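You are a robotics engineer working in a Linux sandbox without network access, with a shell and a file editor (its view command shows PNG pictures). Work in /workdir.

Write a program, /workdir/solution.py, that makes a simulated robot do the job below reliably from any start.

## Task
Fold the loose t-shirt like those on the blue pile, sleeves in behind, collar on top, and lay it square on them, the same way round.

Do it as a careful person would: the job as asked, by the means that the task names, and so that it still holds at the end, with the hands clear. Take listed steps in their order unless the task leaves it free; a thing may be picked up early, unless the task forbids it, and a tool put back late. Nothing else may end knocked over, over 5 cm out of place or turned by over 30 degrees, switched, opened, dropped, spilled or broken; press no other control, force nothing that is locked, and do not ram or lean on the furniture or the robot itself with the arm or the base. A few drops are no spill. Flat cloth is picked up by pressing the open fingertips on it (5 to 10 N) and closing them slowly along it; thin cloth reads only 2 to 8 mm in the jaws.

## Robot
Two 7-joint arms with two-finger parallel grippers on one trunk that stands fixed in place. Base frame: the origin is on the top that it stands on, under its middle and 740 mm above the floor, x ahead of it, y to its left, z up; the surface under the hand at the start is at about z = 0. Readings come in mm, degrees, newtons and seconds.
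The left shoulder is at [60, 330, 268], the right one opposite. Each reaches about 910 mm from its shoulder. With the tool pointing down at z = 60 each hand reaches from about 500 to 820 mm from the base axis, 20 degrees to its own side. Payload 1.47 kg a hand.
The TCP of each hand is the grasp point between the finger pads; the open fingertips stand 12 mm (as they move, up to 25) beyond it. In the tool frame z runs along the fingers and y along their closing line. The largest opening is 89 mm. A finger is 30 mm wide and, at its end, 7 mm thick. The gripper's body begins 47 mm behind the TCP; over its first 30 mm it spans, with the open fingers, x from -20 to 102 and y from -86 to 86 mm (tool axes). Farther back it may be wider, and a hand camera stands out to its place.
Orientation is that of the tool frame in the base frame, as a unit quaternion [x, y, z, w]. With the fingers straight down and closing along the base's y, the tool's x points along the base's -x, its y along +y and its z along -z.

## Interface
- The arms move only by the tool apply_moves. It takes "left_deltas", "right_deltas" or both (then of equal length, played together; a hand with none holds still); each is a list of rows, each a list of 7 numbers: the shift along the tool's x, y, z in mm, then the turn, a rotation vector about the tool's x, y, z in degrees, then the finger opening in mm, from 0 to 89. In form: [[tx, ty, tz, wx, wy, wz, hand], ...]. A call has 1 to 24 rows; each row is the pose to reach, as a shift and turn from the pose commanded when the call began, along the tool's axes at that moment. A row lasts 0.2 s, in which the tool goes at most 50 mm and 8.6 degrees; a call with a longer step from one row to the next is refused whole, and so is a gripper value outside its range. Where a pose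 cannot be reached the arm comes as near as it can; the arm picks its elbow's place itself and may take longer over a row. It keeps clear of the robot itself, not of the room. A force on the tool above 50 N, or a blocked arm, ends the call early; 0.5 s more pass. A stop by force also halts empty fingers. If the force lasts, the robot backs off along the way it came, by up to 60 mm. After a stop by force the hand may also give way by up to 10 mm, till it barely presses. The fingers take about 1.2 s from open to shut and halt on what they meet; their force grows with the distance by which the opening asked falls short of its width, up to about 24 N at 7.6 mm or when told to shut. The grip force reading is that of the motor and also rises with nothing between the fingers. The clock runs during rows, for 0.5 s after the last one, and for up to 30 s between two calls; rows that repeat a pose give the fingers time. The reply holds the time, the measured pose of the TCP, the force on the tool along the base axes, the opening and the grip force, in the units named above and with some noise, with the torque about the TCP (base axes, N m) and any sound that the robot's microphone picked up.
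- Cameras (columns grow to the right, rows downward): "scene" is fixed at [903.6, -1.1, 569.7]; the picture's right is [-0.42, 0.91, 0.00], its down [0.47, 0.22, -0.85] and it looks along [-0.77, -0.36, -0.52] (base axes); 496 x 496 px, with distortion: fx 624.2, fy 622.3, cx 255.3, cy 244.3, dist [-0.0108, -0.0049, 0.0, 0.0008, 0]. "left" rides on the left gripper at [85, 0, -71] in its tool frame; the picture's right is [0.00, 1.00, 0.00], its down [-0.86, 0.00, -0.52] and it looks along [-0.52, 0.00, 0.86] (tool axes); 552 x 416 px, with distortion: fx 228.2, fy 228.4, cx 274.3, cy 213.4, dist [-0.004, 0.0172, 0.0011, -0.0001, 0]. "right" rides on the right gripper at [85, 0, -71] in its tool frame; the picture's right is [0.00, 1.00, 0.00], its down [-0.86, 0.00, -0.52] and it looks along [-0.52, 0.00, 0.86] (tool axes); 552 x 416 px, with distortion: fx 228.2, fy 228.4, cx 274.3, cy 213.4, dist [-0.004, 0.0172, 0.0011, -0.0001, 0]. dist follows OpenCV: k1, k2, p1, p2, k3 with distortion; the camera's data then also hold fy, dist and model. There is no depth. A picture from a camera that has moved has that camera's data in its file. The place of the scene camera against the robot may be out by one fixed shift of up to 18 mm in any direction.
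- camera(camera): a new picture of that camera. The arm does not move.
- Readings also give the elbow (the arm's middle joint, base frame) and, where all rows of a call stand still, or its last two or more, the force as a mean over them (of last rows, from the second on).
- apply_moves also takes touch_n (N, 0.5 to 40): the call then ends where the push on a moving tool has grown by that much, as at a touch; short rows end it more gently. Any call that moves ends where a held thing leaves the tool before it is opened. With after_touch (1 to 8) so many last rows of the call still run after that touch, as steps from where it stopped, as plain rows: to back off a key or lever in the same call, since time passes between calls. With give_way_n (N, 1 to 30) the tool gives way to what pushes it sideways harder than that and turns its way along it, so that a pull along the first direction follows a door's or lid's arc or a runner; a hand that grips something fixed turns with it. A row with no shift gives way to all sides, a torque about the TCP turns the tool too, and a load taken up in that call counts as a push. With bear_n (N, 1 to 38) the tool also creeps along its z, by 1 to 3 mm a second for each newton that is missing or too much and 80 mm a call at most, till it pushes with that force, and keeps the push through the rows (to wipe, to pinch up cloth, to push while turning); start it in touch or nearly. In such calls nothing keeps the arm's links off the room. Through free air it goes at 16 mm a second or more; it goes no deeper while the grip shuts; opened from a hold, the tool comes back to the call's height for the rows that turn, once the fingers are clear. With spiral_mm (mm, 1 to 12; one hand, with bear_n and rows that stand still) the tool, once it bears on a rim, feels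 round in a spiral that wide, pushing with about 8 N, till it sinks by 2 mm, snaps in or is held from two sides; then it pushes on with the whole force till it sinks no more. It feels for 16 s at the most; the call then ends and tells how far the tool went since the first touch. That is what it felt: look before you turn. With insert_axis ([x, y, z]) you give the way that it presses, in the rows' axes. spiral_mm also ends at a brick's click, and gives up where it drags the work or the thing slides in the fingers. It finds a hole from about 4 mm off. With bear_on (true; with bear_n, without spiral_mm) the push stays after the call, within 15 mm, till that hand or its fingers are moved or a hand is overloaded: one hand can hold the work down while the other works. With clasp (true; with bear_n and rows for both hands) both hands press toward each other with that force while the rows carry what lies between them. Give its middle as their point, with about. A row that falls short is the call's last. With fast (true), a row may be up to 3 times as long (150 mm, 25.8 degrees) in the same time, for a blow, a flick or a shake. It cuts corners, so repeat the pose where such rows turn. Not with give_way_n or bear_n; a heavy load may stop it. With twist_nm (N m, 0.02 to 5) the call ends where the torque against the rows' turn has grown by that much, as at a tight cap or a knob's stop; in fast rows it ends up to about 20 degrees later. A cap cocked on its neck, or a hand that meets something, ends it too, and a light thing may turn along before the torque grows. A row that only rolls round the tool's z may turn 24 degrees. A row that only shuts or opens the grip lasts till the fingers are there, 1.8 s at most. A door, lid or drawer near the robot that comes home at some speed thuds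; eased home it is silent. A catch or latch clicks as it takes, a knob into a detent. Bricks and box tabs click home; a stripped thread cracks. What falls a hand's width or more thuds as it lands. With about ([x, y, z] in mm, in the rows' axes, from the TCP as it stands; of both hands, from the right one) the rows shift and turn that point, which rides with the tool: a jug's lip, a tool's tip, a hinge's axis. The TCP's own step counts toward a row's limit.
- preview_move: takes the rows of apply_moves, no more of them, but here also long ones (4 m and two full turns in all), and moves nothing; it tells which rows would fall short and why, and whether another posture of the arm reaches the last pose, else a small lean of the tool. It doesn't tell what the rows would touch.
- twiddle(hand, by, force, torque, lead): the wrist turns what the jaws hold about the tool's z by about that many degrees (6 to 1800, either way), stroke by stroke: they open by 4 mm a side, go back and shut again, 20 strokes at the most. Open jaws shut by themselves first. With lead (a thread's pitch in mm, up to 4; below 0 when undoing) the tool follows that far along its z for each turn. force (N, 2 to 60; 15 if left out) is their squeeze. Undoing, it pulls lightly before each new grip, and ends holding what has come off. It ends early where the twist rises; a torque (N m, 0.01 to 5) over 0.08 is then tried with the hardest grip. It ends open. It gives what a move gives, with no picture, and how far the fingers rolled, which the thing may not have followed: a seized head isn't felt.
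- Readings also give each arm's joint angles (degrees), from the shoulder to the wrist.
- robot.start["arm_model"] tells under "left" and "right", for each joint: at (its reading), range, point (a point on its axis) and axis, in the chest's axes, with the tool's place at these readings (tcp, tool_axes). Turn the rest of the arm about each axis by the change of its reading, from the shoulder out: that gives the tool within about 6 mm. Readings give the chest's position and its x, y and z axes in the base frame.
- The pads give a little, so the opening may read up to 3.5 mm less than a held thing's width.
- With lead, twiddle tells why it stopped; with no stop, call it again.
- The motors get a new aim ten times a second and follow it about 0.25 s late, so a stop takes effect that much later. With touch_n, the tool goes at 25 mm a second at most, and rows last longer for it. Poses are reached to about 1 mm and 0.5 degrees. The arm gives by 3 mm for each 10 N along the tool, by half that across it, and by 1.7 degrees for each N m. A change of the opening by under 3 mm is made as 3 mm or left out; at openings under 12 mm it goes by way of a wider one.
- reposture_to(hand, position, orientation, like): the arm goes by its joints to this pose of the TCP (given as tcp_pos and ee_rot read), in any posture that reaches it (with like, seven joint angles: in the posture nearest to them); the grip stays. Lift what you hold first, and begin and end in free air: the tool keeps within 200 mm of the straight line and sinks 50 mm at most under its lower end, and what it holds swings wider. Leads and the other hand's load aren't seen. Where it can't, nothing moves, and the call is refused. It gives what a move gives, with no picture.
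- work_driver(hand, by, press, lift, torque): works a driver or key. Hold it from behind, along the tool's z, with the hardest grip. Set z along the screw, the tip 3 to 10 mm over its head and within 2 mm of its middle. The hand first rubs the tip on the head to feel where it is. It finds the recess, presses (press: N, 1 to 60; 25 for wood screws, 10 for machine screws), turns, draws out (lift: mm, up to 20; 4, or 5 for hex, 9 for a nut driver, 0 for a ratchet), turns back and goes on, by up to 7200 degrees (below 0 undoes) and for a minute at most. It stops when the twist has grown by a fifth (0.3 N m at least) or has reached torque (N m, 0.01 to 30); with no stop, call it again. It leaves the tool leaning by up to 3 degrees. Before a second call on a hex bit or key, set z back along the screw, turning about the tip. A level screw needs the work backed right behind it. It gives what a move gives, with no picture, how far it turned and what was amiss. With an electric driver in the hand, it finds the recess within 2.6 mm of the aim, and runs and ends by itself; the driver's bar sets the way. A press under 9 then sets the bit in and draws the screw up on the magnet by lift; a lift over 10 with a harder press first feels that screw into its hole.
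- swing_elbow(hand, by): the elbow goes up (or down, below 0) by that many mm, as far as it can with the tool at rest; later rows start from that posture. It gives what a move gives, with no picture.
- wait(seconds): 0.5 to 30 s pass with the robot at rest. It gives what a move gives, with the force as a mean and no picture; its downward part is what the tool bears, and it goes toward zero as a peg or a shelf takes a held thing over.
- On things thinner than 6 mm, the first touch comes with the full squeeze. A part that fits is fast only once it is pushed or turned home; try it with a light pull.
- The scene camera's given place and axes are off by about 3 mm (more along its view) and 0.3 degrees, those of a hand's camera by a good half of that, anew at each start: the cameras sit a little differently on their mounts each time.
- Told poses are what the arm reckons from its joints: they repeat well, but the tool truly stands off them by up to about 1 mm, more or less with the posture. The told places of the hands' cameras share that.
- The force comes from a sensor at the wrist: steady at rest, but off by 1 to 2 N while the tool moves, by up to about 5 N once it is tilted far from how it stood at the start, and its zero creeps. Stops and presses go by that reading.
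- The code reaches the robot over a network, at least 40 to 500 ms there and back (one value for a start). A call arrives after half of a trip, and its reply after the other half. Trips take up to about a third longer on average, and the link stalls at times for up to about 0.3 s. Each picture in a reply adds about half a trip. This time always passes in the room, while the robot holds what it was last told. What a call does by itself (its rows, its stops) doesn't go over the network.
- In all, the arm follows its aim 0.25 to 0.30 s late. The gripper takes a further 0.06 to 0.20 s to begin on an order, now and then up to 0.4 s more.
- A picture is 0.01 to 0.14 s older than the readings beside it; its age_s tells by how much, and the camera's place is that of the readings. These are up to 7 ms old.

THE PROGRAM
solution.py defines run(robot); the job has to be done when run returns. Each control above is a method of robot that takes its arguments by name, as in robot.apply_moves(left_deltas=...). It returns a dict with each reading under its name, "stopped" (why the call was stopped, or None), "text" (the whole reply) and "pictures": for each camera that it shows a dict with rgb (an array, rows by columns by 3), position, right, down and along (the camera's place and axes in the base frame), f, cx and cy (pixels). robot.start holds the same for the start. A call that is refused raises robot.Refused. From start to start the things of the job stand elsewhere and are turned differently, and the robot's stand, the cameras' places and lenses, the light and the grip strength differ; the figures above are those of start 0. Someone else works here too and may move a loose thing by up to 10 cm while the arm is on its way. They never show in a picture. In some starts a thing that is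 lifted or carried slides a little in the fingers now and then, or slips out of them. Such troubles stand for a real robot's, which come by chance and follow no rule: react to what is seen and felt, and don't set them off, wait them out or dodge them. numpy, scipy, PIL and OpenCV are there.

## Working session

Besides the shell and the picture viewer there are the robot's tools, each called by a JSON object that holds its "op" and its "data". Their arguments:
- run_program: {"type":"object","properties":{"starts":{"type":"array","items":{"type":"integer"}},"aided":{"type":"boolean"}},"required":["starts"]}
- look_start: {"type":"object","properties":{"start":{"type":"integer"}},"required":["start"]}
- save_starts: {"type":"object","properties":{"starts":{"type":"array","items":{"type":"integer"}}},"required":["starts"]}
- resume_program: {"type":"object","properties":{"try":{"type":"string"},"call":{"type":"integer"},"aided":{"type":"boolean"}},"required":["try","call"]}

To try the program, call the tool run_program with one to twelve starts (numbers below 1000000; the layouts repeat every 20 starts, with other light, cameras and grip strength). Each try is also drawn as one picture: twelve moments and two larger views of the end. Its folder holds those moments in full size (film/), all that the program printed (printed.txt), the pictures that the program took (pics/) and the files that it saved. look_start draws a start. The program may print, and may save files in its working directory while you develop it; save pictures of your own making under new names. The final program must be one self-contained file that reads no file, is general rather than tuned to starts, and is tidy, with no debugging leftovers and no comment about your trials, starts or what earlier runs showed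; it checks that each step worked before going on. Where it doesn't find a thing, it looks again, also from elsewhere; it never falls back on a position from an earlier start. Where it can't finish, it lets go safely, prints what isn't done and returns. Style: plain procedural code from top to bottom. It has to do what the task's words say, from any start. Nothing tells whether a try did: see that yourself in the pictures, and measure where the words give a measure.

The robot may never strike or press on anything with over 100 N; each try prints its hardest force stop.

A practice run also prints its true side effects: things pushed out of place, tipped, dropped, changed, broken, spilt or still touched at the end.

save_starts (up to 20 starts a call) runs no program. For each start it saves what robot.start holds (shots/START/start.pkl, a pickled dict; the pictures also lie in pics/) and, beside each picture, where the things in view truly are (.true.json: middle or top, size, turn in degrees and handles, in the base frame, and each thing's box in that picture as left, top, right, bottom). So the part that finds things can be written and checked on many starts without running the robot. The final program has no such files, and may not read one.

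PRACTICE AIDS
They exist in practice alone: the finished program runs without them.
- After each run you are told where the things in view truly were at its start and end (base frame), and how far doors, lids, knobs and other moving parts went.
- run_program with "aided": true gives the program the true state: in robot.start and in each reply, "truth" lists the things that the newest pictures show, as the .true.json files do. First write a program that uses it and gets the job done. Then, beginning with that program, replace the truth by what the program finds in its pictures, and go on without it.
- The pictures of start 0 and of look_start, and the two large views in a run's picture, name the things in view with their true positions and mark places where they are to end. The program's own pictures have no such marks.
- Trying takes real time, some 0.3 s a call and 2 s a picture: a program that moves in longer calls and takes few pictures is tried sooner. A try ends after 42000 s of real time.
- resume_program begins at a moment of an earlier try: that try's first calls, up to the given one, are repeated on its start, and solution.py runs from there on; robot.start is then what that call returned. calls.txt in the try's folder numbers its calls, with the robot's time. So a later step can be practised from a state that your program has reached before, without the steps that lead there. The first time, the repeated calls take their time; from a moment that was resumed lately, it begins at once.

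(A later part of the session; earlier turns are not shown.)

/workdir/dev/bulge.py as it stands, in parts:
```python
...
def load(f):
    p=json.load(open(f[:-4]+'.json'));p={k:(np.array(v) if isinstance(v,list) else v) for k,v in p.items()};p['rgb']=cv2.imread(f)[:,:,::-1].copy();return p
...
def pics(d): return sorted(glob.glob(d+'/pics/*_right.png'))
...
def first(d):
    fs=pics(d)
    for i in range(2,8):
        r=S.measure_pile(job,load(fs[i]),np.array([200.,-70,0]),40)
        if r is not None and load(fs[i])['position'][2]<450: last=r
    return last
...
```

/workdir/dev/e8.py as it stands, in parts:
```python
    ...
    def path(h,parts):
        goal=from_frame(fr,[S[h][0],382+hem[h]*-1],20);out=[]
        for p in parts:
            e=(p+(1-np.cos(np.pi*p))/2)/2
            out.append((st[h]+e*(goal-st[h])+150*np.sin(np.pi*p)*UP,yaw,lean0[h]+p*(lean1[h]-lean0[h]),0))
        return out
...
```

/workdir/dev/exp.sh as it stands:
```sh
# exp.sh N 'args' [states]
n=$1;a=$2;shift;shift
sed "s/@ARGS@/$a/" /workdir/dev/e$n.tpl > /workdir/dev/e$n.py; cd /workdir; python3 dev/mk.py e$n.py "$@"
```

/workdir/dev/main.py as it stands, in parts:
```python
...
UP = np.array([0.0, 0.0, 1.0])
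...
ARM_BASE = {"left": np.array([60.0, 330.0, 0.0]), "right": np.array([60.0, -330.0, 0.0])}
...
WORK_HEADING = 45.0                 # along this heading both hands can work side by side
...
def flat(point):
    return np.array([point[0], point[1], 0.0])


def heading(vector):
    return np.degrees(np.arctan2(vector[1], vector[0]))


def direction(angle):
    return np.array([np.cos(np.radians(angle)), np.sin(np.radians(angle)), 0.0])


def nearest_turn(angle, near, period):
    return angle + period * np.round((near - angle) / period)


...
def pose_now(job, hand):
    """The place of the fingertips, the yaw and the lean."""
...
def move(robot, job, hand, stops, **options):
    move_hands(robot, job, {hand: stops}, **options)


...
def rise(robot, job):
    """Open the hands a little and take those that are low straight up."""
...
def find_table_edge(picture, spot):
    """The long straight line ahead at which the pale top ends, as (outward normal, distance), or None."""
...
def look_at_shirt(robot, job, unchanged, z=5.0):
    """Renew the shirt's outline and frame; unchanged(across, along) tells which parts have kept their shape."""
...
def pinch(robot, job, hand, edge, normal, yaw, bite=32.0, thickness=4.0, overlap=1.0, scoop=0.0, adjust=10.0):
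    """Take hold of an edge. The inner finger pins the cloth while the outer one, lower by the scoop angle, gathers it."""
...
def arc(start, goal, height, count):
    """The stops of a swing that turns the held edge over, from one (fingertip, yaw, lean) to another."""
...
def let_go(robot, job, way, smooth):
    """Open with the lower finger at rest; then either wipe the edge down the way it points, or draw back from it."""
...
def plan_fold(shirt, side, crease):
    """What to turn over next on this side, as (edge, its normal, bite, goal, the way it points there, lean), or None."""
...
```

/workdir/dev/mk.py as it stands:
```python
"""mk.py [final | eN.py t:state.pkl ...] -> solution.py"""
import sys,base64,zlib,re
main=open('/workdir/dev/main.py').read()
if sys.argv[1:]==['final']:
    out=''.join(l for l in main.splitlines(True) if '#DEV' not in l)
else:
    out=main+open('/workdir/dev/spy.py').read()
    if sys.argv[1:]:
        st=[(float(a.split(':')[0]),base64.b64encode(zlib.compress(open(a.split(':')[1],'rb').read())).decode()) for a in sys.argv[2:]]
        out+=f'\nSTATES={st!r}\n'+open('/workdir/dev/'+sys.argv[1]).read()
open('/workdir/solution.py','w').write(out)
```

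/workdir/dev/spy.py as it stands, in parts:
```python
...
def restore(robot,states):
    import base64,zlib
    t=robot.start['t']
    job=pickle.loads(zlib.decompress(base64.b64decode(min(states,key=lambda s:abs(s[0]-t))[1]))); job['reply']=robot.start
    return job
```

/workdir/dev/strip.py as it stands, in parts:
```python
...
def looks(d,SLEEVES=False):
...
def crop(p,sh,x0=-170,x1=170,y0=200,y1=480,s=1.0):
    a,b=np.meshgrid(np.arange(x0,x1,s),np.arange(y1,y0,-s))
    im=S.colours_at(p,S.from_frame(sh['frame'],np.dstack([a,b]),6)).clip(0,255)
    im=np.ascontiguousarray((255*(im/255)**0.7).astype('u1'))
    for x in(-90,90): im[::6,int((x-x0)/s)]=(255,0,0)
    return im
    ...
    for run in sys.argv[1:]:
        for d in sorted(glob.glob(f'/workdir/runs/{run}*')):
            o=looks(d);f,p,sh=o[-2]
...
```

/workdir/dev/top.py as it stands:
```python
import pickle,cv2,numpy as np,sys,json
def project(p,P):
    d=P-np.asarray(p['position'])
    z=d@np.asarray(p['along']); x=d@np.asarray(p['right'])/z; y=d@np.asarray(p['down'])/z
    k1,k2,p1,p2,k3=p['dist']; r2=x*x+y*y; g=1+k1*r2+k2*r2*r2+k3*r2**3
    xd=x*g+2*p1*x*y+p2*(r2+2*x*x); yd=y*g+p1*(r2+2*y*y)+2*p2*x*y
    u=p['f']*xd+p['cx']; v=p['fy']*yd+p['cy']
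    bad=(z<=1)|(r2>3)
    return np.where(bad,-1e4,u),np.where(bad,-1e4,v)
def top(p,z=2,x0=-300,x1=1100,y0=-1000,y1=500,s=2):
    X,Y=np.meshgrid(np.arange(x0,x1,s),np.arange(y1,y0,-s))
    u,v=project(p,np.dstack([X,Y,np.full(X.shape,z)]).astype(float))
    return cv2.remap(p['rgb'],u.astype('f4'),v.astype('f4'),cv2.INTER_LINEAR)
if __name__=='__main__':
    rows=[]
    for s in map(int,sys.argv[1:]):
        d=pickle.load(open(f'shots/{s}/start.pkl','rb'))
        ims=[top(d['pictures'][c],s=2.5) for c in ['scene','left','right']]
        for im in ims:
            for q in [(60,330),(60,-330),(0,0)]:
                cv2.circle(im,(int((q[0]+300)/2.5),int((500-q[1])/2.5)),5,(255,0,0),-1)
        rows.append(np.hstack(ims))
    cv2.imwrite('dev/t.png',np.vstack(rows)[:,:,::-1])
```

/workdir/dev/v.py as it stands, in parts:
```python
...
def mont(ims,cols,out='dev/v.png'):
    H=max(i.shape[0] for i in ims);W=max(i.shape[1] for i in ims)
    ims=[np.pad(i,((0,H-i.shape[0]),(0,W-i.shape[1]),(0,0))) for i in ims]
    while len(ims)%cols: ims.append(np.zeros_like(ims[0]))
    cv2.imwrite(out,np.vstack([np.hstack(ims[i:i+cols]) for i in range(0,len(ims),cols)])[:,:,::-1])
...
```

View /workdir/dev/v.png

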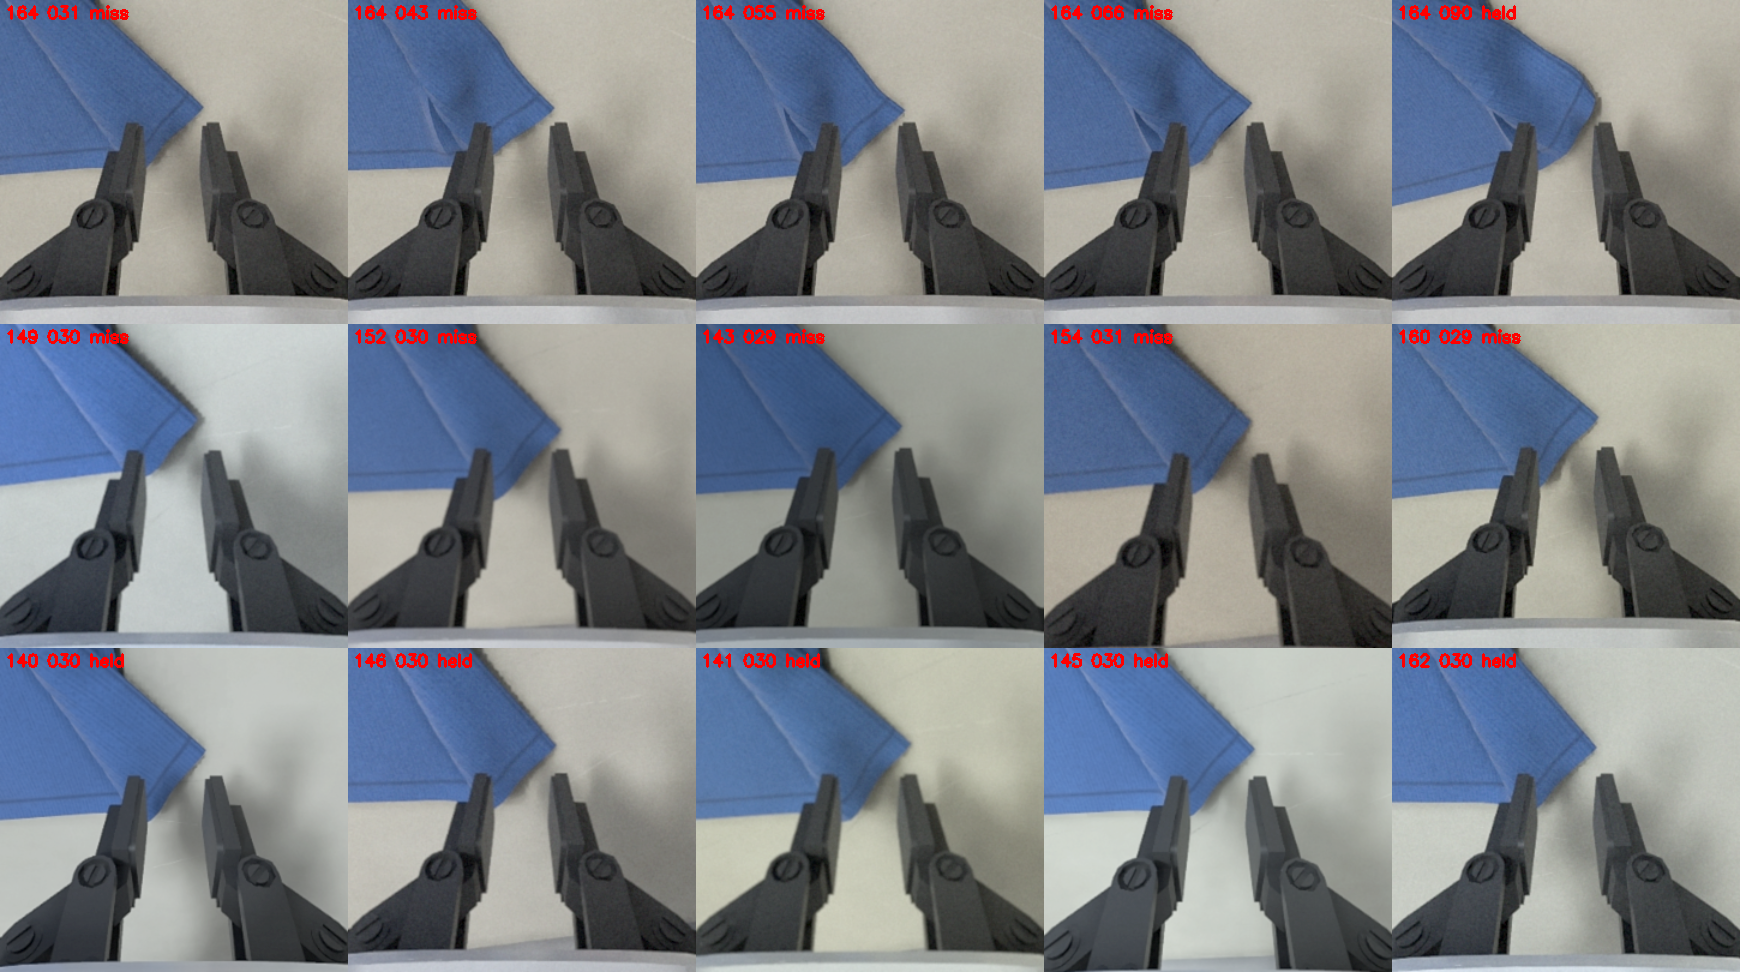

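```bash
cd /workdir && for r in 063_start165 063_start170; do awk '{printf "%s:%s:%s ", $1,$2,substr($4,1,3)}' runs/$r/calls.txt | cut -c150-900; echo; done
cat > dev/mkstate.py <<'E'
"""mkstate.py RUN_START k -> dev/st_START.pkl: the job after the k-th look at the shirt"""
import sys,glob,pickle
sys.path.insert(0,'/workdir/dev')
from strip import *
for a in sys.argv[2:]:
    r,s=a.split('_');d=glob.glob(f'/workdir/runs/{r}_start{s}')[0]
    sh=looks(d)[int(sys.argv[1])][2]
    j={'holding':[],'home':None,'shirt':sh,'pile':first(d),'table_edge':S.find_table_edge(load(pics(d)[1]),S.ARM_BASE['right']+420*S.direction(-10))}
    pickle.dump(j,open(f'/workdir/dev/st_{s}.pkl','wb'));print(s,j['table_edge'],sh['length'])
E
python3 dev/mkstate.py 1 063_164 063_160 056_149 056_152 057_143 057_154
cat > dev/e26.tpl <<'E'
VARIANTS=@ARGS@
def describe(*a): pass
def run(robot):
    global trace
    job=restore(robot,STATES);robot=Spy(robot,job);shirt=job['shirt']
    trace=lambda job,hands:log.append(f"z={pose_now(job,'right')[0][2]:.1f},w={job['reply']['right_gripper_width']}")
    for bite,scoop in VARIANTS:
        log=[]
        edge,normal,_,goal,way,lean=plan_fold(shirt,1,99)
        yaw = nearest_turn(heading(normal) + 90, WORK_HEADING + 180, 180)
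        try:
            pinch(robot, job, "right", edge, normal, yaw, bite, scoop=scoop)
            start = pose_now(job, "right");tip = flat(goal) - (bite - 2) * way + 14 * UP;span = np.linalg.norm(flat(tip - start[0]))
            move(robot, job, "right", arc(start, (tip, nearest_turn(heading(way) + 90, yaw, 180), -lean * way), max(30.0, 0.35 * span), int(max(8, span / 16))))
            print('HELD',bite,scoop,log[2:]);let_go(robot, job, way, smooth=True)
            look_at_shirt(robot, job, lambda across, along: across < 60);return
        except Mishap as m:
            print('MISS',bite,scoop,log[2:]);rise(robot,job)
        look_at_shirt(robot, job, lambda across, along: across < 60)
E
sh dev/exp.sh 26 '[(26,0),(26,0),(26,10),(34,10)]' 0:dev/st_164.pkl
```

```text
.8:app 15:26.2:app 16:29.0:app 17:32.9:app 18:36.1:app 19:37.4:app 20:38.8:rep 21:38.9:cam 22:42.9:app 23:43.0:cam 24:44.8:app 25:46.2:app 26:52.8:app 27:55.7:app 28:57.2:app 29:58.6:rep 30:58.7:cam 31:62.0:app 32:62.1:cam 33:63.1:app 34:64.5:app 35:71.1:app 36:73.3:app 37:76.5:app 38:77.7:app 39:80.0:rep 40:80.1:cam 41:83.2:app 42:83.3:cam 43:84.6:app 44:85.9:app 45:92.7:app 46:95.9:app 47:99.5:app 48:100.7:app 49:102.3:rep 50:102.4:cam 51:105.7:app 52:107.1:app 53:109.1:app 54:110.1:app 55:111.3:app 56:112.8:rep 57:112.9:cam 58:116.0:app 59:116.1:cam 60:117.2:app 61:118.6:app 62:120.8:app 63:124.6:app 64:128.0:app 65:130.0:app 66:131.7:rep 67:131.8:cam 68:135.5:app 69:137.7:app 70:139.9:app 71:142.3:app 72:145.3:app 73:147.3:app 74:149.8:a

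.0:app 15:30.6:app 16:33.2:app 17:36.4:app 18:39.8:app 19:41.4:app 20:43.2:rep 21:43.5:cam 22:47.0:app 23:47.3:cam 24:48.7:app 25:50.2:app 26:52.8:app 27:55.9:app 28:57.7:app 29:60.1:rep 30:60.4:cam 31:64.7:app 32:64.9:cam 33:67.0:app 34:68.4:app 35:75.4:app 36:79.0:app 37:82.8:app 38:84.3:app 39:85.9:rep 40:86.2:cam 41:89.6:app 42:89.8:cam 43:91.2:app 44:92.6:app 45:99.4:app 46:101.9:app 47:105.5:app 48:107.1:app 49:109.2:rep 50:109.5:cam 51:113.3:app 52:115.7:app 53:118.2:app 54:120.5:app 55:123.1:app 56:125.3:app 57:127.7:app 58:130.1:app 59:132.6:app 60:135.1:app 61:136.9:app 62:138.5:app 63:141.1:rep 64:141.4:cam 65:145.0:app 66:146.7:app 67:150.5:app 68:151.7:app 69:153.1:app 70:155.5:rep 71:155.8:cam 72:158.7:rep 73:160.4:app 74:160.7

164 (array([0.70369165, 0.7105055 , 0.        ]), np.float64(329.67037936784243)) 442.21875385448317
160 (array([0.70458521, 0.70961939, 0.        ]), np.float64(324.9405648360274)) 442.3547643218318
149 (array([0.7084352 , 0.70577586, 0.        ]), np.float64(330.20568998402706)) 447.80843111200977
152 (array([0.70839894, 0.70581226, 0.        ]), np.float64(334.1298295172896)) 441.35405643311856
143 (array([0.70737158, 0.70684188, 0.        ]), np.float64(333.226032958981)) 444.86317320822235
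154 (array([0.70619692, 0.70801547, 0.        ]), np.float64(332.40694223552987)) 444.24892308550335
```

{"op": "resume_program", "data": {"try": "063_start164", "call": 21}}

```text
start 164: the program ran to its end; ended at 136 s after 41 calls; force stops 0; side effects: none; picture: runs/064_start164/film.png
truly, at the start (base frame, mm): blue t-shirt middle [484.0, -372.0, 2.0], its own corners (two of the hem, then the upper outer ends) [[477.0, -657.0, 2.0], [211.0, -456.0, 2.0], [352.0, -128.0, 3.0], [754.0, -433.0, 3.0]], the middle of its top edge [606.0, -210.0, 2.0], 100% lying open; folded blue t-shirt middle [204.0, -79.0, 31.0], turned 145.0 degrees; folded blue t-shirt middle [195.0, -89.0, 10.0], turned 143.0 degrees
truly, at the end (base frame, mm): blue t-shirt middle [467.0, -352.0, 5.0], its own corners (two of the hem, then the upper outer ends) [[367.0, -549.0, 14.0], [223.0, -464.0, 2.0], [356.0, -129.0, 2.0], [545.0, -255.0, 21.0]], the middle of its top edge [610.0, -212.0, 2.0], 78% lying open
MISS 26 0 ['z=2.0,w=25.6', 'z=0.7,w=0.0']
MISS 26 0 ['z=1.6,w=25.6', 'z=0.7,w=0.0']
MISS 26 10 ['z=4.4,w=25.9', 'z=0.6,w=0.0']
HELD 34 10 ['z=4.4,w=33.9', 'z=1.3,w=1.9', 'z=11.4,w=1.9']
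```

```bash
cd /workdir && sh dev/exp.sh 26 '[(26,10),(26,10),(34,10)]' 0:dev/st_164.pkl
```

```text
(no output)
```

{"op": "resume_program", "data": {"try": "063_start164", "call": 21}}

```text
start 164: the program ran to its end; ended at 112 s after 31 calls; force stops 0; side effects: none; picture: runs/065_start164/film.png
truly, at the start (base frame, mm): blue t-shirt middle [484.0, -372.0, 2.0], its own corners (two of the hem, then the upper outer ends) [[477.0, -657.0, 2.0], [211.0, -456.0, 2.0], [352.0, -128.0, 3.0], [754.0, -433.0, 3.0]], the middle of its top edge [606.0, -210.0, 2.0], 100% lying open; folded blue t-shirt middle [204.0, -79.0, 31.0], turned 145.0 degrees; folded blue t-shirt middle [195.0, -89.0, 10.0], turned 143.0 degrees
truly, at the end (base frame, mm): blue t-shirt middle [465.0, -352.0, 4.0], its own corners (two of the hem, then the upper outer ends) [[461.0, -546.0, 13.0], [217.0, -456.0, 2.0], [357.0, -129.0, 1.0], [545.0, -253.0, 21.0]], the middle of its top edge [610.0, -212.0, 2.0], 79% lying open
MISS 26 10 ['z=4.3,w=25.6', 'z=0.7,w=0.0']
MISS 26 10 ['z=4.3,w=25.6', 'z=0.8,w=0.0']
HELD 34 10 ['z=4.5,w=33.6', 'z=1.6,w=2.4', 'z=10.5,w=2.4']
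```

```bash
cd /workdir && cp dev/final_063.py solution.py
```

```text
(no output)
```

```bash
cd /workdir && sh dev/exp.sh 26 '[(34,0),(40,0),(46,0)]' 0:dev/st_164.pkl
```

```text
(no output)
```

{"op": "resume_program", "data": {"try": "063_start164", "call": 21}}

```text
start 164: the program ran to its end; ended at 73 s after 11 calls; force stops 0; side effects: none; picture: runs/066_start164/film.png
truly, at the start (base frame, mm): blue t-shirt middle [484.0, -372.0, 2.0], its own corners (two of the hem, then the upper outer ends) [[477.0, -657.0, 2.0], [211.0, -456.0, 2.0], [352.0, -128.0, 3.0], [754.0, -433.0, 3.0]], the middle of its top edge [606.0, -210.0, 2.0], 100% lying open; folded blue t-shirt middle [204.0, -79.0, 31.0], turned 145.0 degrees; folded blue t-shirt middle [195.0, -89.0, 10.0], turned 143.0 degrees
truly, at the end (base frame, mm): blue t-shirt middle [466.0, -353.0, 4.0], its own corners (two of the hem, then the upper outer ends) [[414.0, -563.0, 11.0], [220.0, -460.0, 2.0], [357.0, -129.0, 1.0], [543.0, -257.0, 21.0]], the middle of its top edge [610.0, -213.0, 2.0], 79% lying open
HELD 34 0 ['z=1.6,w=33.6', 'z=1.0,w=2.4', 'z=10.3,w=1.9']
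```

```bash
cd /workdir && sh dev/exp.sh 26 '[(34,0),(40,0),(46,0)]' 0:dev/st_160.pkl
```

```text
(no output)
```

{"op": "resume_program", "data": {"try": "063_start160", "call": 21}}

```text
start 160: the program ran to its end; ended at 60 s after 11 calls; force stops 0; side effects: none; picture: runs/067_start160/film.png
truly, at the start (base frame, mm): blue t-shirt middle [471.0, -385.0, 2.0], its own corners (two of the hem, then the upper outer ends) [[465.0, -670.0, 2.0], [198.0, -471.0, 2.0], [337.0, -142.0, 3.0], [741.0, -445.0, 3.0]], the middle of its top edge [592.0, -223.0, 2.0], 100% lying open; folded blue t-shirt middle [166.0, -94.0, 31.0], turned 136.0 degrees; folded blue t-shirt middle [152.0, -97.0, 10.0], turned 134.0 degrees
truly, at the end (base frame, mm): blue t-shirt middle [445.0, -368.0, 4.0], its own corners (two of the hem, then the upper outer ends) [[405.0, -566.0, 19.0], [196.0, -468.0, 2.0], [342.0, -142.0, 2.0], [501.0, -264.0, 14.0]], the middle of its top edge [594.0, -232.0, 2.0], 79% lying open
HELD 34 0 ['z=2.7,w=34.0', 'z=1.9,w=2.4', 'z=11.7,w=2.0']
```

```bash
cd /workdir && sh dev/exp.sh 26 '[(34,0),(40,0),(46,0)]' 0:dev/st_143.pkl
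```

```text
(no output)
```

{"op": "resume_program", "data": {"try": "057_start143", "call": 21}}

```text
start 143: the program ran to its end; ended at 56 s after 11 calls; force stops 0; side effects: none; picture: runs/068_start143/film.png
truly, at the start (base frame, mm): blue t-shirt middle [444.0, -403.0, 2.0], its own corners (two of the hem, then the upper outer ends) [[441.0, -688.0, 2.0], [173.0, -491.0, 2.0], [309.0, -161.0, 3.0], [716.0, -460.0, 3.0]], the middle of its top edge [565.0, -240.0, 2.0], 100% lying open; folded blue t-shirt middle [159.0, -115.0, 31.0], turned 116.0 degrees; folded blue t-shirt middle [149.0, -114.0, 10.0], turned 113.0 degrees
truly, at the end (base frame, mm): blue t-shirt middle [422.0, -387.0, 5.0], its own corners (two of the hem, then the upper outer ends) [[386.0, -597.0, 9.0], [172.0, -489.0, 2.0], [313.0, -161.0, 2.0], [491.0, -282.0, 12.0]], the middle of its top edge [566.0, -246.0, 2.0], 80% lying open
HELD 34 0 ['z=2.7,w=33.6', 'z=1.8,w=1.5', 'z=10.4,w=1.5']
```

```bash
cd /workdir && sh dev/exp.sh 26 '[(34,0),(40,0),(46,0)]' 0:dev/st_152.pkl
```

```text
(no output)
```

{"op": "resume_program", "data": {"try": "056_start152", "call": 21}}

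```text
start 152: the program ran to its end; ended at 65 s after 11 calls; force stops 0; side effects: none; picture: runs/069_start152/film.png
truly, at the start (base frame, mm): blue t-shirt middle [469.0, -439.0, 2.0], its own corners (two of the hem, then the upper outer ends) [[390.0, -713.0, 2.0], [184.0, -452.0, 2.0], [402.0, -170.0, 3.0], [715.0, -566.0, 3.0]], the middle of its top edge [628.0, -313.0, 2.0], 100% lying open; folded blue t-shirt middle [244.0, -24.0, 31.0], turned 142.0 degrees; folded blue t-shirt middle [233.0, -33.0, 10.0], turned 140.0 degrees
truly, at the end (base frame, mm): blue t-shirt middle [452.0, -418.0, 4.0], its own corners (two of the hem, then the upper outer ends) [[329.0, -593.0, 13.0], [186.0, -456.0, 2.0], [407.0, -170.0, 2.0], [545.0, -337.0, 15.0]], the middle of its top edge [627.0, -322.0, 2.0], 79% lying open
HELD 34 0 ['z=3.3,w=33.8', 'z=2.7,w=2.9', 'z=11.1,w=2.5']
```

```bash
cd /workdir && cp dev/final_063.py solution.py; cat > dev/hems.py <<'E'
import sys,glob,pickle,cv2,numpy as np
sys.path.insert(0,'/workdir/dev')
from strip import *
from v import mont
ims=[]
for run in sys.argv[1:]:
    for d in sorted(glob.glob(f'/workdir/runs/{run}*')):
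        s=d.split('start')[1];sh=pickle.load(open(f'/workdir/dev/st_{s}.pkl','rb'))['shirt']
        im=crop(load(pics(d)[-1]),sh,x0=-20,x1=160,y0=-30,y1=190,s=0.7);cv2.putText(im,run+' '+s,(5,18),0,0.6,(255,0,0),2);ims.append(im)
mont(ims,min(6,len(ims)))
E
python3 dev/hems.py 064 065 066 067 068 069
```

```text
(no output)
```

View /workdir/dev/v.png

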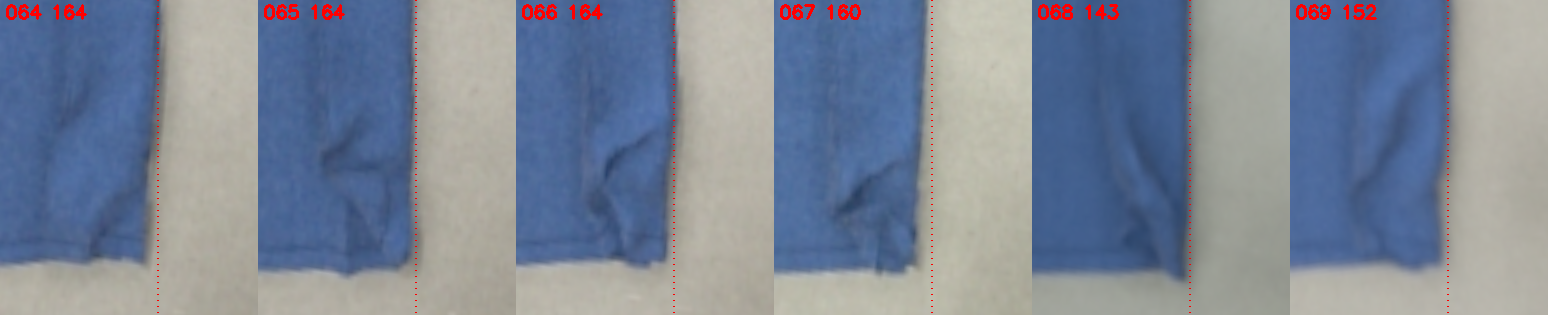

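```bash
cd /workdir && cmp solution.py dev/final_063.py && wc -l dev/main.py && cat dev/main.py | head -420
```

```text
880 dev/main.py
"""Fold the loose t-shirt like those on the pile and lay it on them.

The shirt lies on its front. The right hand folds both sides in and presses the creases, then slides the strip to
where both hands reach it. Together they fold the hem up to the collar, lift the packet by its fold and lay it on the
pile, which turns its front up.

A frame is (origin, across, along) on the table. A shirt's frame has its origin in the middle of the hem and runs along
to the collar; the pile's has its origin in the middle and runs along from the collar to the fold.
A hand's stance is a yaw (the heading in which its camera looks) and a lean (a level vector: where the fingers point,
times their angle from the vertical in degrees).
"""
import re

import cv2
import numpy as np
from scipy.optimize import least_squares
from scipy.spatial import cKDTree
from scipy.spatial.transform import Rotation

UP = np.array([0.0, 0.0, 1.0])
UPRIGHT = np.zeros(3)
FINGERTIP = 25.0        # the shut fingertips stand this far beyond the TCP
SPREAD_RISE = 13.0      # fully open, they stand this much farther back
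EMPTY = 1.0             # jaws that read less than this hold no cloth
ARM_BASE = {"left": np.array([60.0, 330.0, 0.0]), "right": np.array([60.0, -330.0, 0.0])}
SIDE = {"left": -1, "right": 1}
NEAREST, FARTHEST = 225.0, 715.0    # from an arm's base, for upright fingers on the table
WORK_HEADING = 45.0                 # along this heading both hands can work side by side
TRIES = 4


class Trouble(Exception):
    """The job cannot go on."""


class Mishap(Exception):
    """A step went wrong and may be tried again after a new look."""


# ---------------------------------------------------------------- geometry

def unit(vector):
    return vector / np.linalg.norm(vector)


def flat(point):
    return np.array([point[0], point[1], 0.0])


def heading(vector):
    return np.degrees(np.arctan2(vector[1], vector[0]))


def direction(angle):
    return np.array([np.cos(np.radians(angle)), np.sin(np.radians(angle)), 0.0])


def nearest_turn(angle, near, period):
    return angle + period * np.round((near - angle) / period)


def make_frame(origin, angle):
    return flat(origin), direction(angle - 90), direction(angle)


def to_frame(frame, points):
    origin, across, along = frame
    return np.stack([(points - origin) @ across, (points - origin) @ along], axis=-1)


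def from_frame(frame, points, z=0.0):
    origin, across, along = frame
    return origin + np.asarray(points, float) @ np.array([across, along]) + z * UP


def area(outline):
    return cv2.contourArea(outline[:, :2].astype(np.float32))


def centroid(outline):
    moments = cv2.moments(outline[:, :2].astype(np.float32))
    return np.array([moments["m10"], moments["m01"], 0.0]) / moments["m00"]


def span_at(local, along):
    """The least and the greatest across of an outline, at this place along it."""
    cut = local[np.abs(local[:, 1] - along) < 3, 0]
    if len(cut) < 2:
        raise Trouble("the shirt has lost its shape")
    return np.array([cut.min(), cut.max()])


def reach(hand, point):
    return np.linalg.norm(flat(point) - ARM_BASE[hand])


# ---------------------------------------------------------------- moving

def tool_rotation(yaw, lean):
    down = Rotation.from_euler("z", yaw, degrees=True) * Rotation.from_quat([0, 1, 0, 0])
    return Rotation.from_rotvec(np.cross(lean, UP), degrees=True) * down


def pose_now(job, hand):
    """The place of the fingertips, the yaw and the lean."""
    rotation = Rotation.from_quat(job["reply"][hand + "_ee_rot"])
    fingers = rotation.apply([0, 0, 1])
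    lean = np.degrees(np.arccos(np.clip(-fingers[2], -1, 1))) * direction(heading(fingers))
    upright = Rotation.from_rotvec(np.cross(lean, UP), degrees=True).inv() * rotation
    tip = np.array(job["reply"][hand + "_tcp_pos"]) + FINGERTIP * fingers
    return tip, nearest_turn(heading(upright.apply([-1, 0, 0])), 160, 360), lean


def check_grip(job):
    """Strike the hands that have lost the cloth from the list of those that hold it."""
    empty = [hand for hand in job["holding"] if job["reply"][hand + "_gripper_width"] < EMPTY]
    job["holding"] = [hand for hand in job["holding"] if hand not in empty]
    if empty:
        raise Mishap(f"the {empty[0]} hand holds no cloth")


def cut_into_rows(job, paths, pace):
    """The same paths, from where the hands are now, in steps short enough for one row each."""
    last, rows = {hand: pose_now(job, hand) for hand in paths}, {hand: [] for hand in paths}
    for stops in zip(*paths.values()):
        ahead = dict(zip(paths, stops))
        length = max(np.linalg.norm(ahead[hand][0] - last[hand][0]) for hand in paths)
        turn = max(np.linalg.norm(np.hstack(ahead[hand][1:3]) - np.hstack(last[hand][1:3])) for hand in paths)
        count = int(np.ceil(max(1, length / pace, turn / 7) - 1e-6))
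        for hand in paths:
            rows[hand] += [(*(old + part * (new - old) for old, new in zip(last[hand][:3], ahead[hand])), ahead[hand][3])
                           for part in np.arange(1, count + 1) / count]
        last = ahead
    return rows


def as_delta(job, hand, stop):
    tip, yaw, lean, opening = stop
    rotation, back = tool_rotation(yaw, lean), Rotation.from_quat(job["reply"][hand + "_ee_rot"]).inv()
    shift = tip - rotation.apply([0, 0, FINGERTIP]) - job["reply"][hand + "_tcp_pos"]
    return np.r_[back.apply(shift), (back * rotation).as_rotvec(degrees=True), opening].tolist()


def move_hands(robot, job, paths, pace=44.0, **options):
    """Lead each hand through its stops (fingertip, yaw, lean, opening), in step with the other."""
    for _ in range(20):
        paths = cut_into_rows(job, paths, pace)
        deltas = {hand + "_deltas": [as_delta(job, hand, stop) for stop in stops[:24]] for hand, stops in paths.items()}
        job["reply"] = robot.apply_moves(**deltas, **options)
        trace(job, paths)  #DEV
        check_grip(job)
        stopped, done = job["reply"]["stopped"], 24
        lifted_off = re.search(r"row (\d+).*left the tool", stopped or "")
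        if lifted_off and not job["holding"]:    # fingers that lift off pressed cloth end the call, too
            done = int(lifted_off[1]) - 1
        elif stopped and "touch_n" in options:
            return
        elif stopped:
            raise Mishap("a move was " + stopped)
        paths = {hand: stops[done:] for hand, stops in paths.items()}
        if not any(paths.values()):
            return
    raise Mishap("the hand does not follow its path")


def move(robot, job, hand, stops, **options):
    move_hands(robot, job, {hand: stops}, **options)


def take_posture(robot, job, hand, stop, twist):
    """Go through free air to this stop with the wrist unflipped and the upper arm twisted by about so many degrees."""
    tip, yaw, lean, opening = stop
    here = pose_now(job, hand)
    if here[0][2] < 150:
        move(robot, job, hand, [(flat(here[0]) + 0.25 * flat(tip - here[0]) + 170 * UP, here[1], here[2], opening)])
    bearing, rotation = heading(tip - ARM_BASE[hand]), tool_rotation(yaw, lean)
    like = [SIDE[hand] * bearing - twist, -10, twist, 110, 0, 80, SIDE[hand] * (bearing - yaw + 180)]
    try:
        job["reply"] = robot.reposture_to(hand=hand, position=(tip - rotation.apply([0, 0, FINGERTIP])).tolist(),
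                                          orientation=rotation.as_quat().tolist(), like=like)
        trace(job, [hand])  #DEV
    except robot.Refused:
        print("REFUSED reposture", hand)  #DEV
        pass
    if np.linalg.norm(pose_now(job, hand)[0] - tip) > 10 or abs(job["reply"][hand + "_gripper_width"] - opening) > 5:
        move(robot, job, hand, [stop])


def park(robot, job, hand):
    take_posture(robot, job, hand, (ARM_BASE[hand] + [330, -30, 320], WORK_HEADING + 90, UPRIGHT, 89), 0)


def rise(robot, job):
    """Open the hands a little and take those that are low straight up."""
    job["holding"] = []
    for hand in SIDE:
        tip, yaw, lean = pose_now(job, hand)
        if tip[2] < 120:
            move(robot, job, hand, [(tip, yaw, lean, 32), (flat(tip) + 130 * UP, yaw, lean, 32)])


# ---------------------------------------------------------------- seeing

def take_picture(robot, camera):
    return robot.camera(camera=camera)["pictures"][camera]


def colours_at(picture, points):
    """The picture's colours at a grid of points in the base frame; black where it doesn't show them."""
    offset = points - picture["position"]
    depth = np.maximum(offset @ picture["along"], 1e-3)
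    x, y = offset @ picture["right"] / depth, offset @ picture["down"] / depth
    r2 = np.minimum(x * x + y * y, 4.0)
    k1, k2, p1, p2, k3 = picture.get("dist", np.zeros(5))
    radial = 1 + r2 * (k1 + r2 * (k2 + r2 * k3))
    column = picture["cx"] + picture["f"] * (x * radial + 2 * p1 * x * y + p2 * (r2 + 2 * x * x))
    row = picture["cy"] + picture.get("fy", picture["f"]) * (y * radial + p1 * (r2 + 2 * y * y) + 2 * p2 * x * y)
    column, row = (np.where(r2 < 4.0, value, -9).astype(np.float32) for value in (column, row))
    return cv2.remap(picture["rgb"].astype(np.float32), column, row, cv2.INTER_LINEAR)


def level_grid(centre, half, z, step=1.0):
    x, y = np.meshgrid(np.arange(-half, half, step), np.arange(-half, half, step))
    return np.dstack([centre[0] + x, centre[1] + y, np.full(x.shape, float(z))])


def is_blue(colours):
    red, blue = colours[..., 0], colours[..., 2]
    return (blue - red) / (blue + red + 20) > 0.19


def is_pale(colours):
    brightness = np.where(is_blue(colours), 0, colours.mean(axis=-1))
    return brightness > max(70, 0.55 * np.percentile(brightness, 97))


def grown(mask, pixels):
    return cv2.dilate(mask.astype(np.uint8), cv2.getStructuringElement(cv2.MORPH_ELLIPSE, (2 * pixels + 1,) * 2)) > 0


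def find_table_edge(picture, spot):
    """The long straight line ahead at which the pale top ends, as (outward normal, distance), or None."""
    grid = level_grid(spot, 600, 0, step=2)
    before, beyond = (colours_at(picture, grid + step * direction(WORK_HEADING)) for step in (-3, 3))
    border = is_pale(before) & ~is_pale(beyond) & ~grown(beyond.sum(axis=-1) == 0, 4)
    lines = cv2.HoughLines(border.astype(np.uint8), 2, np.radians(0.25), 450)
    if lines is None:
        return None
    distance, angle = lines[0, 0]
    points = grid[border]
    points = points[np.abs((points - grid[0, 0]) @ direction(np.degrees(angle)) - 2 * distance) < 8]
    normal = np.linalg.svd(points - points.mean(axis=0), full_matrices=False)[2][1]
    normal = direction(nearest_turn(heading(normal), WORK_HEADING, 180))
    limit = np.median(points @ normal)
    return (normal, limit) if limit > spot @ normal else None


def cloth_patches(job, picture, centre, z):
    """The outlines of the larger blue things on the table, taken to lie at this height."""
    grid = level_grid(centre, 520, z)
    normal, limit = job["table_edge"]
    eye = picture["position"]
    on_table = eye @ normal + (grid - eye) @ normal * eye[2] / (eye[2] - z) < limit - 2
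    mask = is_blue(colours_at(picture, grid)) & on_table
    mask = cv2.morphologyEx(mask.astype(np.uint8), cv2.MORPH_OPEN, np.ones((5, 5), np.uint8))
    contours = cv2.findContours(mask, cv2.RETR_EXTERNAL, cv2.CHAIN_APPROX_NONE)[0]
    return [flat(grid[0, 0]) + np.c_[c[:, 0], np.zeros(len(c))] for c in contours if cv2.contourArea(c) > 12000]


def look_down(robot, job, spot):
    """A picture from high above, with the spot between the open fingers."""
    ahead = direction(WORK_HEADING)
    take_posture(robot, job, "right", (flat(spot) + 100 * ahead + 395 * UP, WORK_HEADING + 180, 12 * ahead, 89), 28)
    return take_picture(robot, "right")


def measure_open_shirt(outline):
    """The frame and size of a shirt that lies open, or None if the outline is no whole shirt."""
    middle, tree = centroid(outline), cKDTree(outline)

    def asymmetry(angle):
        across = direction(angle - 90)
        mirrored = outline[::8] - 2 * np.outer((outline[::8] - middle) @ across, across)
        return np.minimum(tree.query(mirrored)[0], 20).mean()

    angle = min(np.arange(0, 180, 0.5), key=asymmetry)
    local = to_frame(make_frame(middle, angle), outline)
    if local[np.abs(local[:, 0]).argmax(), 1] < 0:
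        angle, local = angle + 180, -local
    hem = np.median(local[(np.abs(local[:, 0]) < 60) & (local[:, 1] < 0), 1])
    frame = make_frame(middle + hem * direction(angle), angle)
    local = to_frame(frame, outline)
    length = local[:, 1].max()
    half = np.ptp(span_at(local, 0.25 * length)) / 2
    if asymmetry(angle) > 4 or local[:, 0].max() < 1.25 * half:
        return None
    return {"frame": frame, "outline": outline, "length": length, "half": half}


def view_spot(frame):
    """From over this spot the fingers hide neither the hem nor the sleeves."""
    low, middle, ahead = from_frame(frame, [0, 80]), from_frame(frame, [0, 225]), direction(WORK_HEADING)
    return low + (middle - low) @ ahead * ahead


def find_shirt(robot, job):
    """Look around until the table's edge and the whole open shirt are seen."""
    for bearing in (-10, 15, -30, 35):
        spot = ARM_BASE["right"] + 420 * direction(bearing)
        for _ in range(2):
            picture = look_down(robot, job, spot)
            job["table_edge"] = job.get("table_edge") or find_table_edge(picture, spot)
            patches = cloth_patches(job, picture, spot, 3) if job["table_edge"] else []
            outline = max(patches, key=area, default=None)
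            if outline is None or area(outline) < 80000:
                break
            job["shirt"] = measure_open_shirt(outline)
            if job["shirt"]:
                describe(job, 0)  #DEV
                return
            spot = centroid(outline)
    raise Trouble("no open t-shirt was found")


def fit_frame(shirt, outline, unchanged):
    """The frame in which the unchanged parts of the old outline lie on the new one, and their misfit."""
    local = to_frame(shirt["frame"], shirt["outline"])
    local = local[unchanged(local[:, 0], local[:, 1])][::5]
    tree = cKDTree(outline)

    def misfit(pose):
        return tree.query(from_frame(make_frame(pose, pose[2]), local))[0]

    origin, _, along = shirt["frame"]
    middle = to_frame(shirt["frame"], centroid(shirt["outline"]))
    guesses = [[*origin[:2], heading(along)]]
    for angle in heading(along) + np.arange(-40, 41, 10):
        guesses.append([*(centroid(outline) - from_frame(make_frame(np.zeros(3), angle), middle))[:2], angle])
    fits = [least_squares(misfit, guess, loss="cauchy", f_scale=3.0, x_scale=[1, 1, 0.25], max_nfev=40) for guess in guesses]
    best = min(fits, key=lambda fit: (abs(fit.x[2] - heading(along)) > 55, fit.cost)).x
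    return make_frame(best, best[2]), np.median(misfit(best))


def look_at_shirt(robot, job, unchanged, z=5.0):
    """Renew the shirt's outline and frame; unchanged(across, along) tells which parts have kept their shape."""
    shirt = job["shirt"]
    spot = view_spot(shirt["frame"])
    for shift in ([0, 0, 0], [0, 0, 0], [70, 0, 0], [0, 70, 0]):
        picture = look_down(robot, job, spot + shift)
        patches = cloth_patches(job, picture, spot, z)
        if not patches:
            continue
        outline = min(patches, key=lambda patch: np.linalg.norm(centroid(patch) - centroid(shirt["outline"])))
        frame, misfit = fit_frame(shirt, outline, unchanged)
        in_view = np.linalg.norm(view_spot(frame) - spot) < 45
        spot = view_spot(frame)
        if misfit < 5 and in_view:
            shirt.update(frame=frame, outline=outline)
            describe(job, misfit)  #DEV
            take_picture(robot, "scene")  #DEV
            return
        print("poor look", misfit, in_view)  #DEV
    raise Trouble("the shirt is no longer recognised")


def measure_packet(outline, near):
    """The frame (in the middle, heading about near), width, length and fill of the rectangle around an outline."""
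    middle, _, angle = cv2.minAreaRect(outline[:, :2].astype(np.float32))
    frame = make_frame(middle, nearest_turn(angle, near, 90))
    local = to_frame(frame, outline)
    places = np.linspace(-0.3, 0.3, 7) * np.ptp(local[:, 1])
    slope = np.polyfit(places, [span_at(local, place).mean() for place in places], 1)[0]
    frame = make_frame(middle, heading(frame[2]) - np.degrees(slope))
    local = to_frame(frame, outline)
    sides = np.median([span_at(local, place) for place in places], axis=0)
    ends = np.array([local[:, 1].min(), local[:, 1].max()])
    frame = make_frame(from_frame(frame, [sides.mean(), ends.mean()]), heading(frame[2]))
    return {"frame": frame, "outline": outline, "width": np.ptp(sides), "length": np.ptp(ends),
            "fill": area(outline) / np.ptp(sides) / np.ptp(ends)}


def measure_pile(job, picture, spot, z):
    """The folded shirt that is seen whole near this spot, or None. The collar is at the end with the notch."""
    for outline in sorted(cloth_patches(job, picture, spot, z), key=lambda patch: np.linalg.norm(centroid(patch) - spot)):
        _, size, angle = cv2.minAreaRect(outline[:, :2].astype(np.float32))
        if not 140 < min(size) < max(size) < 320 or area(outline) < 0.8 * size[0] * size[1]:
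            continue
        angle += 90 * (size[1] > size[0])
        pile = measure_packet(outline, angle)
        local = to_frame(pile["frame"], outline)
        centre_line = local[np.abs(local[:, 0]) < 15, 1]
        if centre_line.min() + centre_line.max() < 0:
            pile = measure_packet(outline, angle + 180)
        return {**pile, "top": z}
    return None


def top_height(pictures, middle):
    """The height at which two pictures agree best about what lies around this spot."""
    def agreement(z):
        views = [colours_at(picture, level_grid(middle, 75, z, step=1.5))[..., 0] for picture in pictures]
        views = [cv2.GaussianBlur(view, (0, 0), 1) - cv2.GaussianBlur(view, (0, 0), 6) for view in views]
        return np.corrcoef(views[0].ravel(), views[1].ravel())[0, 1]

    return float(max(range(5, 130), key=agreement))


def look_at_pile(robot, job, spot, back=50):
    """A picture from over the pile, with the wrist kept well away from the arm's base."""
    _, across, ahead = make_frame(spot, WORK_HEADING)
    tip = flat(spot) - 25 * across + back * ahead + 290 * UP
    take_posture(robot, job, "right", (tip, WORK_HEADING + 90, 20 * across - 12 * ahead, 89), 0)
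    return take_picture(robot, "right")


def survey_pile(robot, job, spot):
    """The pile near this spot, measured from two places, or None."""
    pictures = [look_at_pile(robot, job, spot, back) for back in (160, 45)]
    describe_pile(job, measure_pile(job, pictures[1], spot, top_height(pictures, spot)))  #DEV
    return measure_pile(job, pictures[1], spot, top_height(pictures, spot))
```

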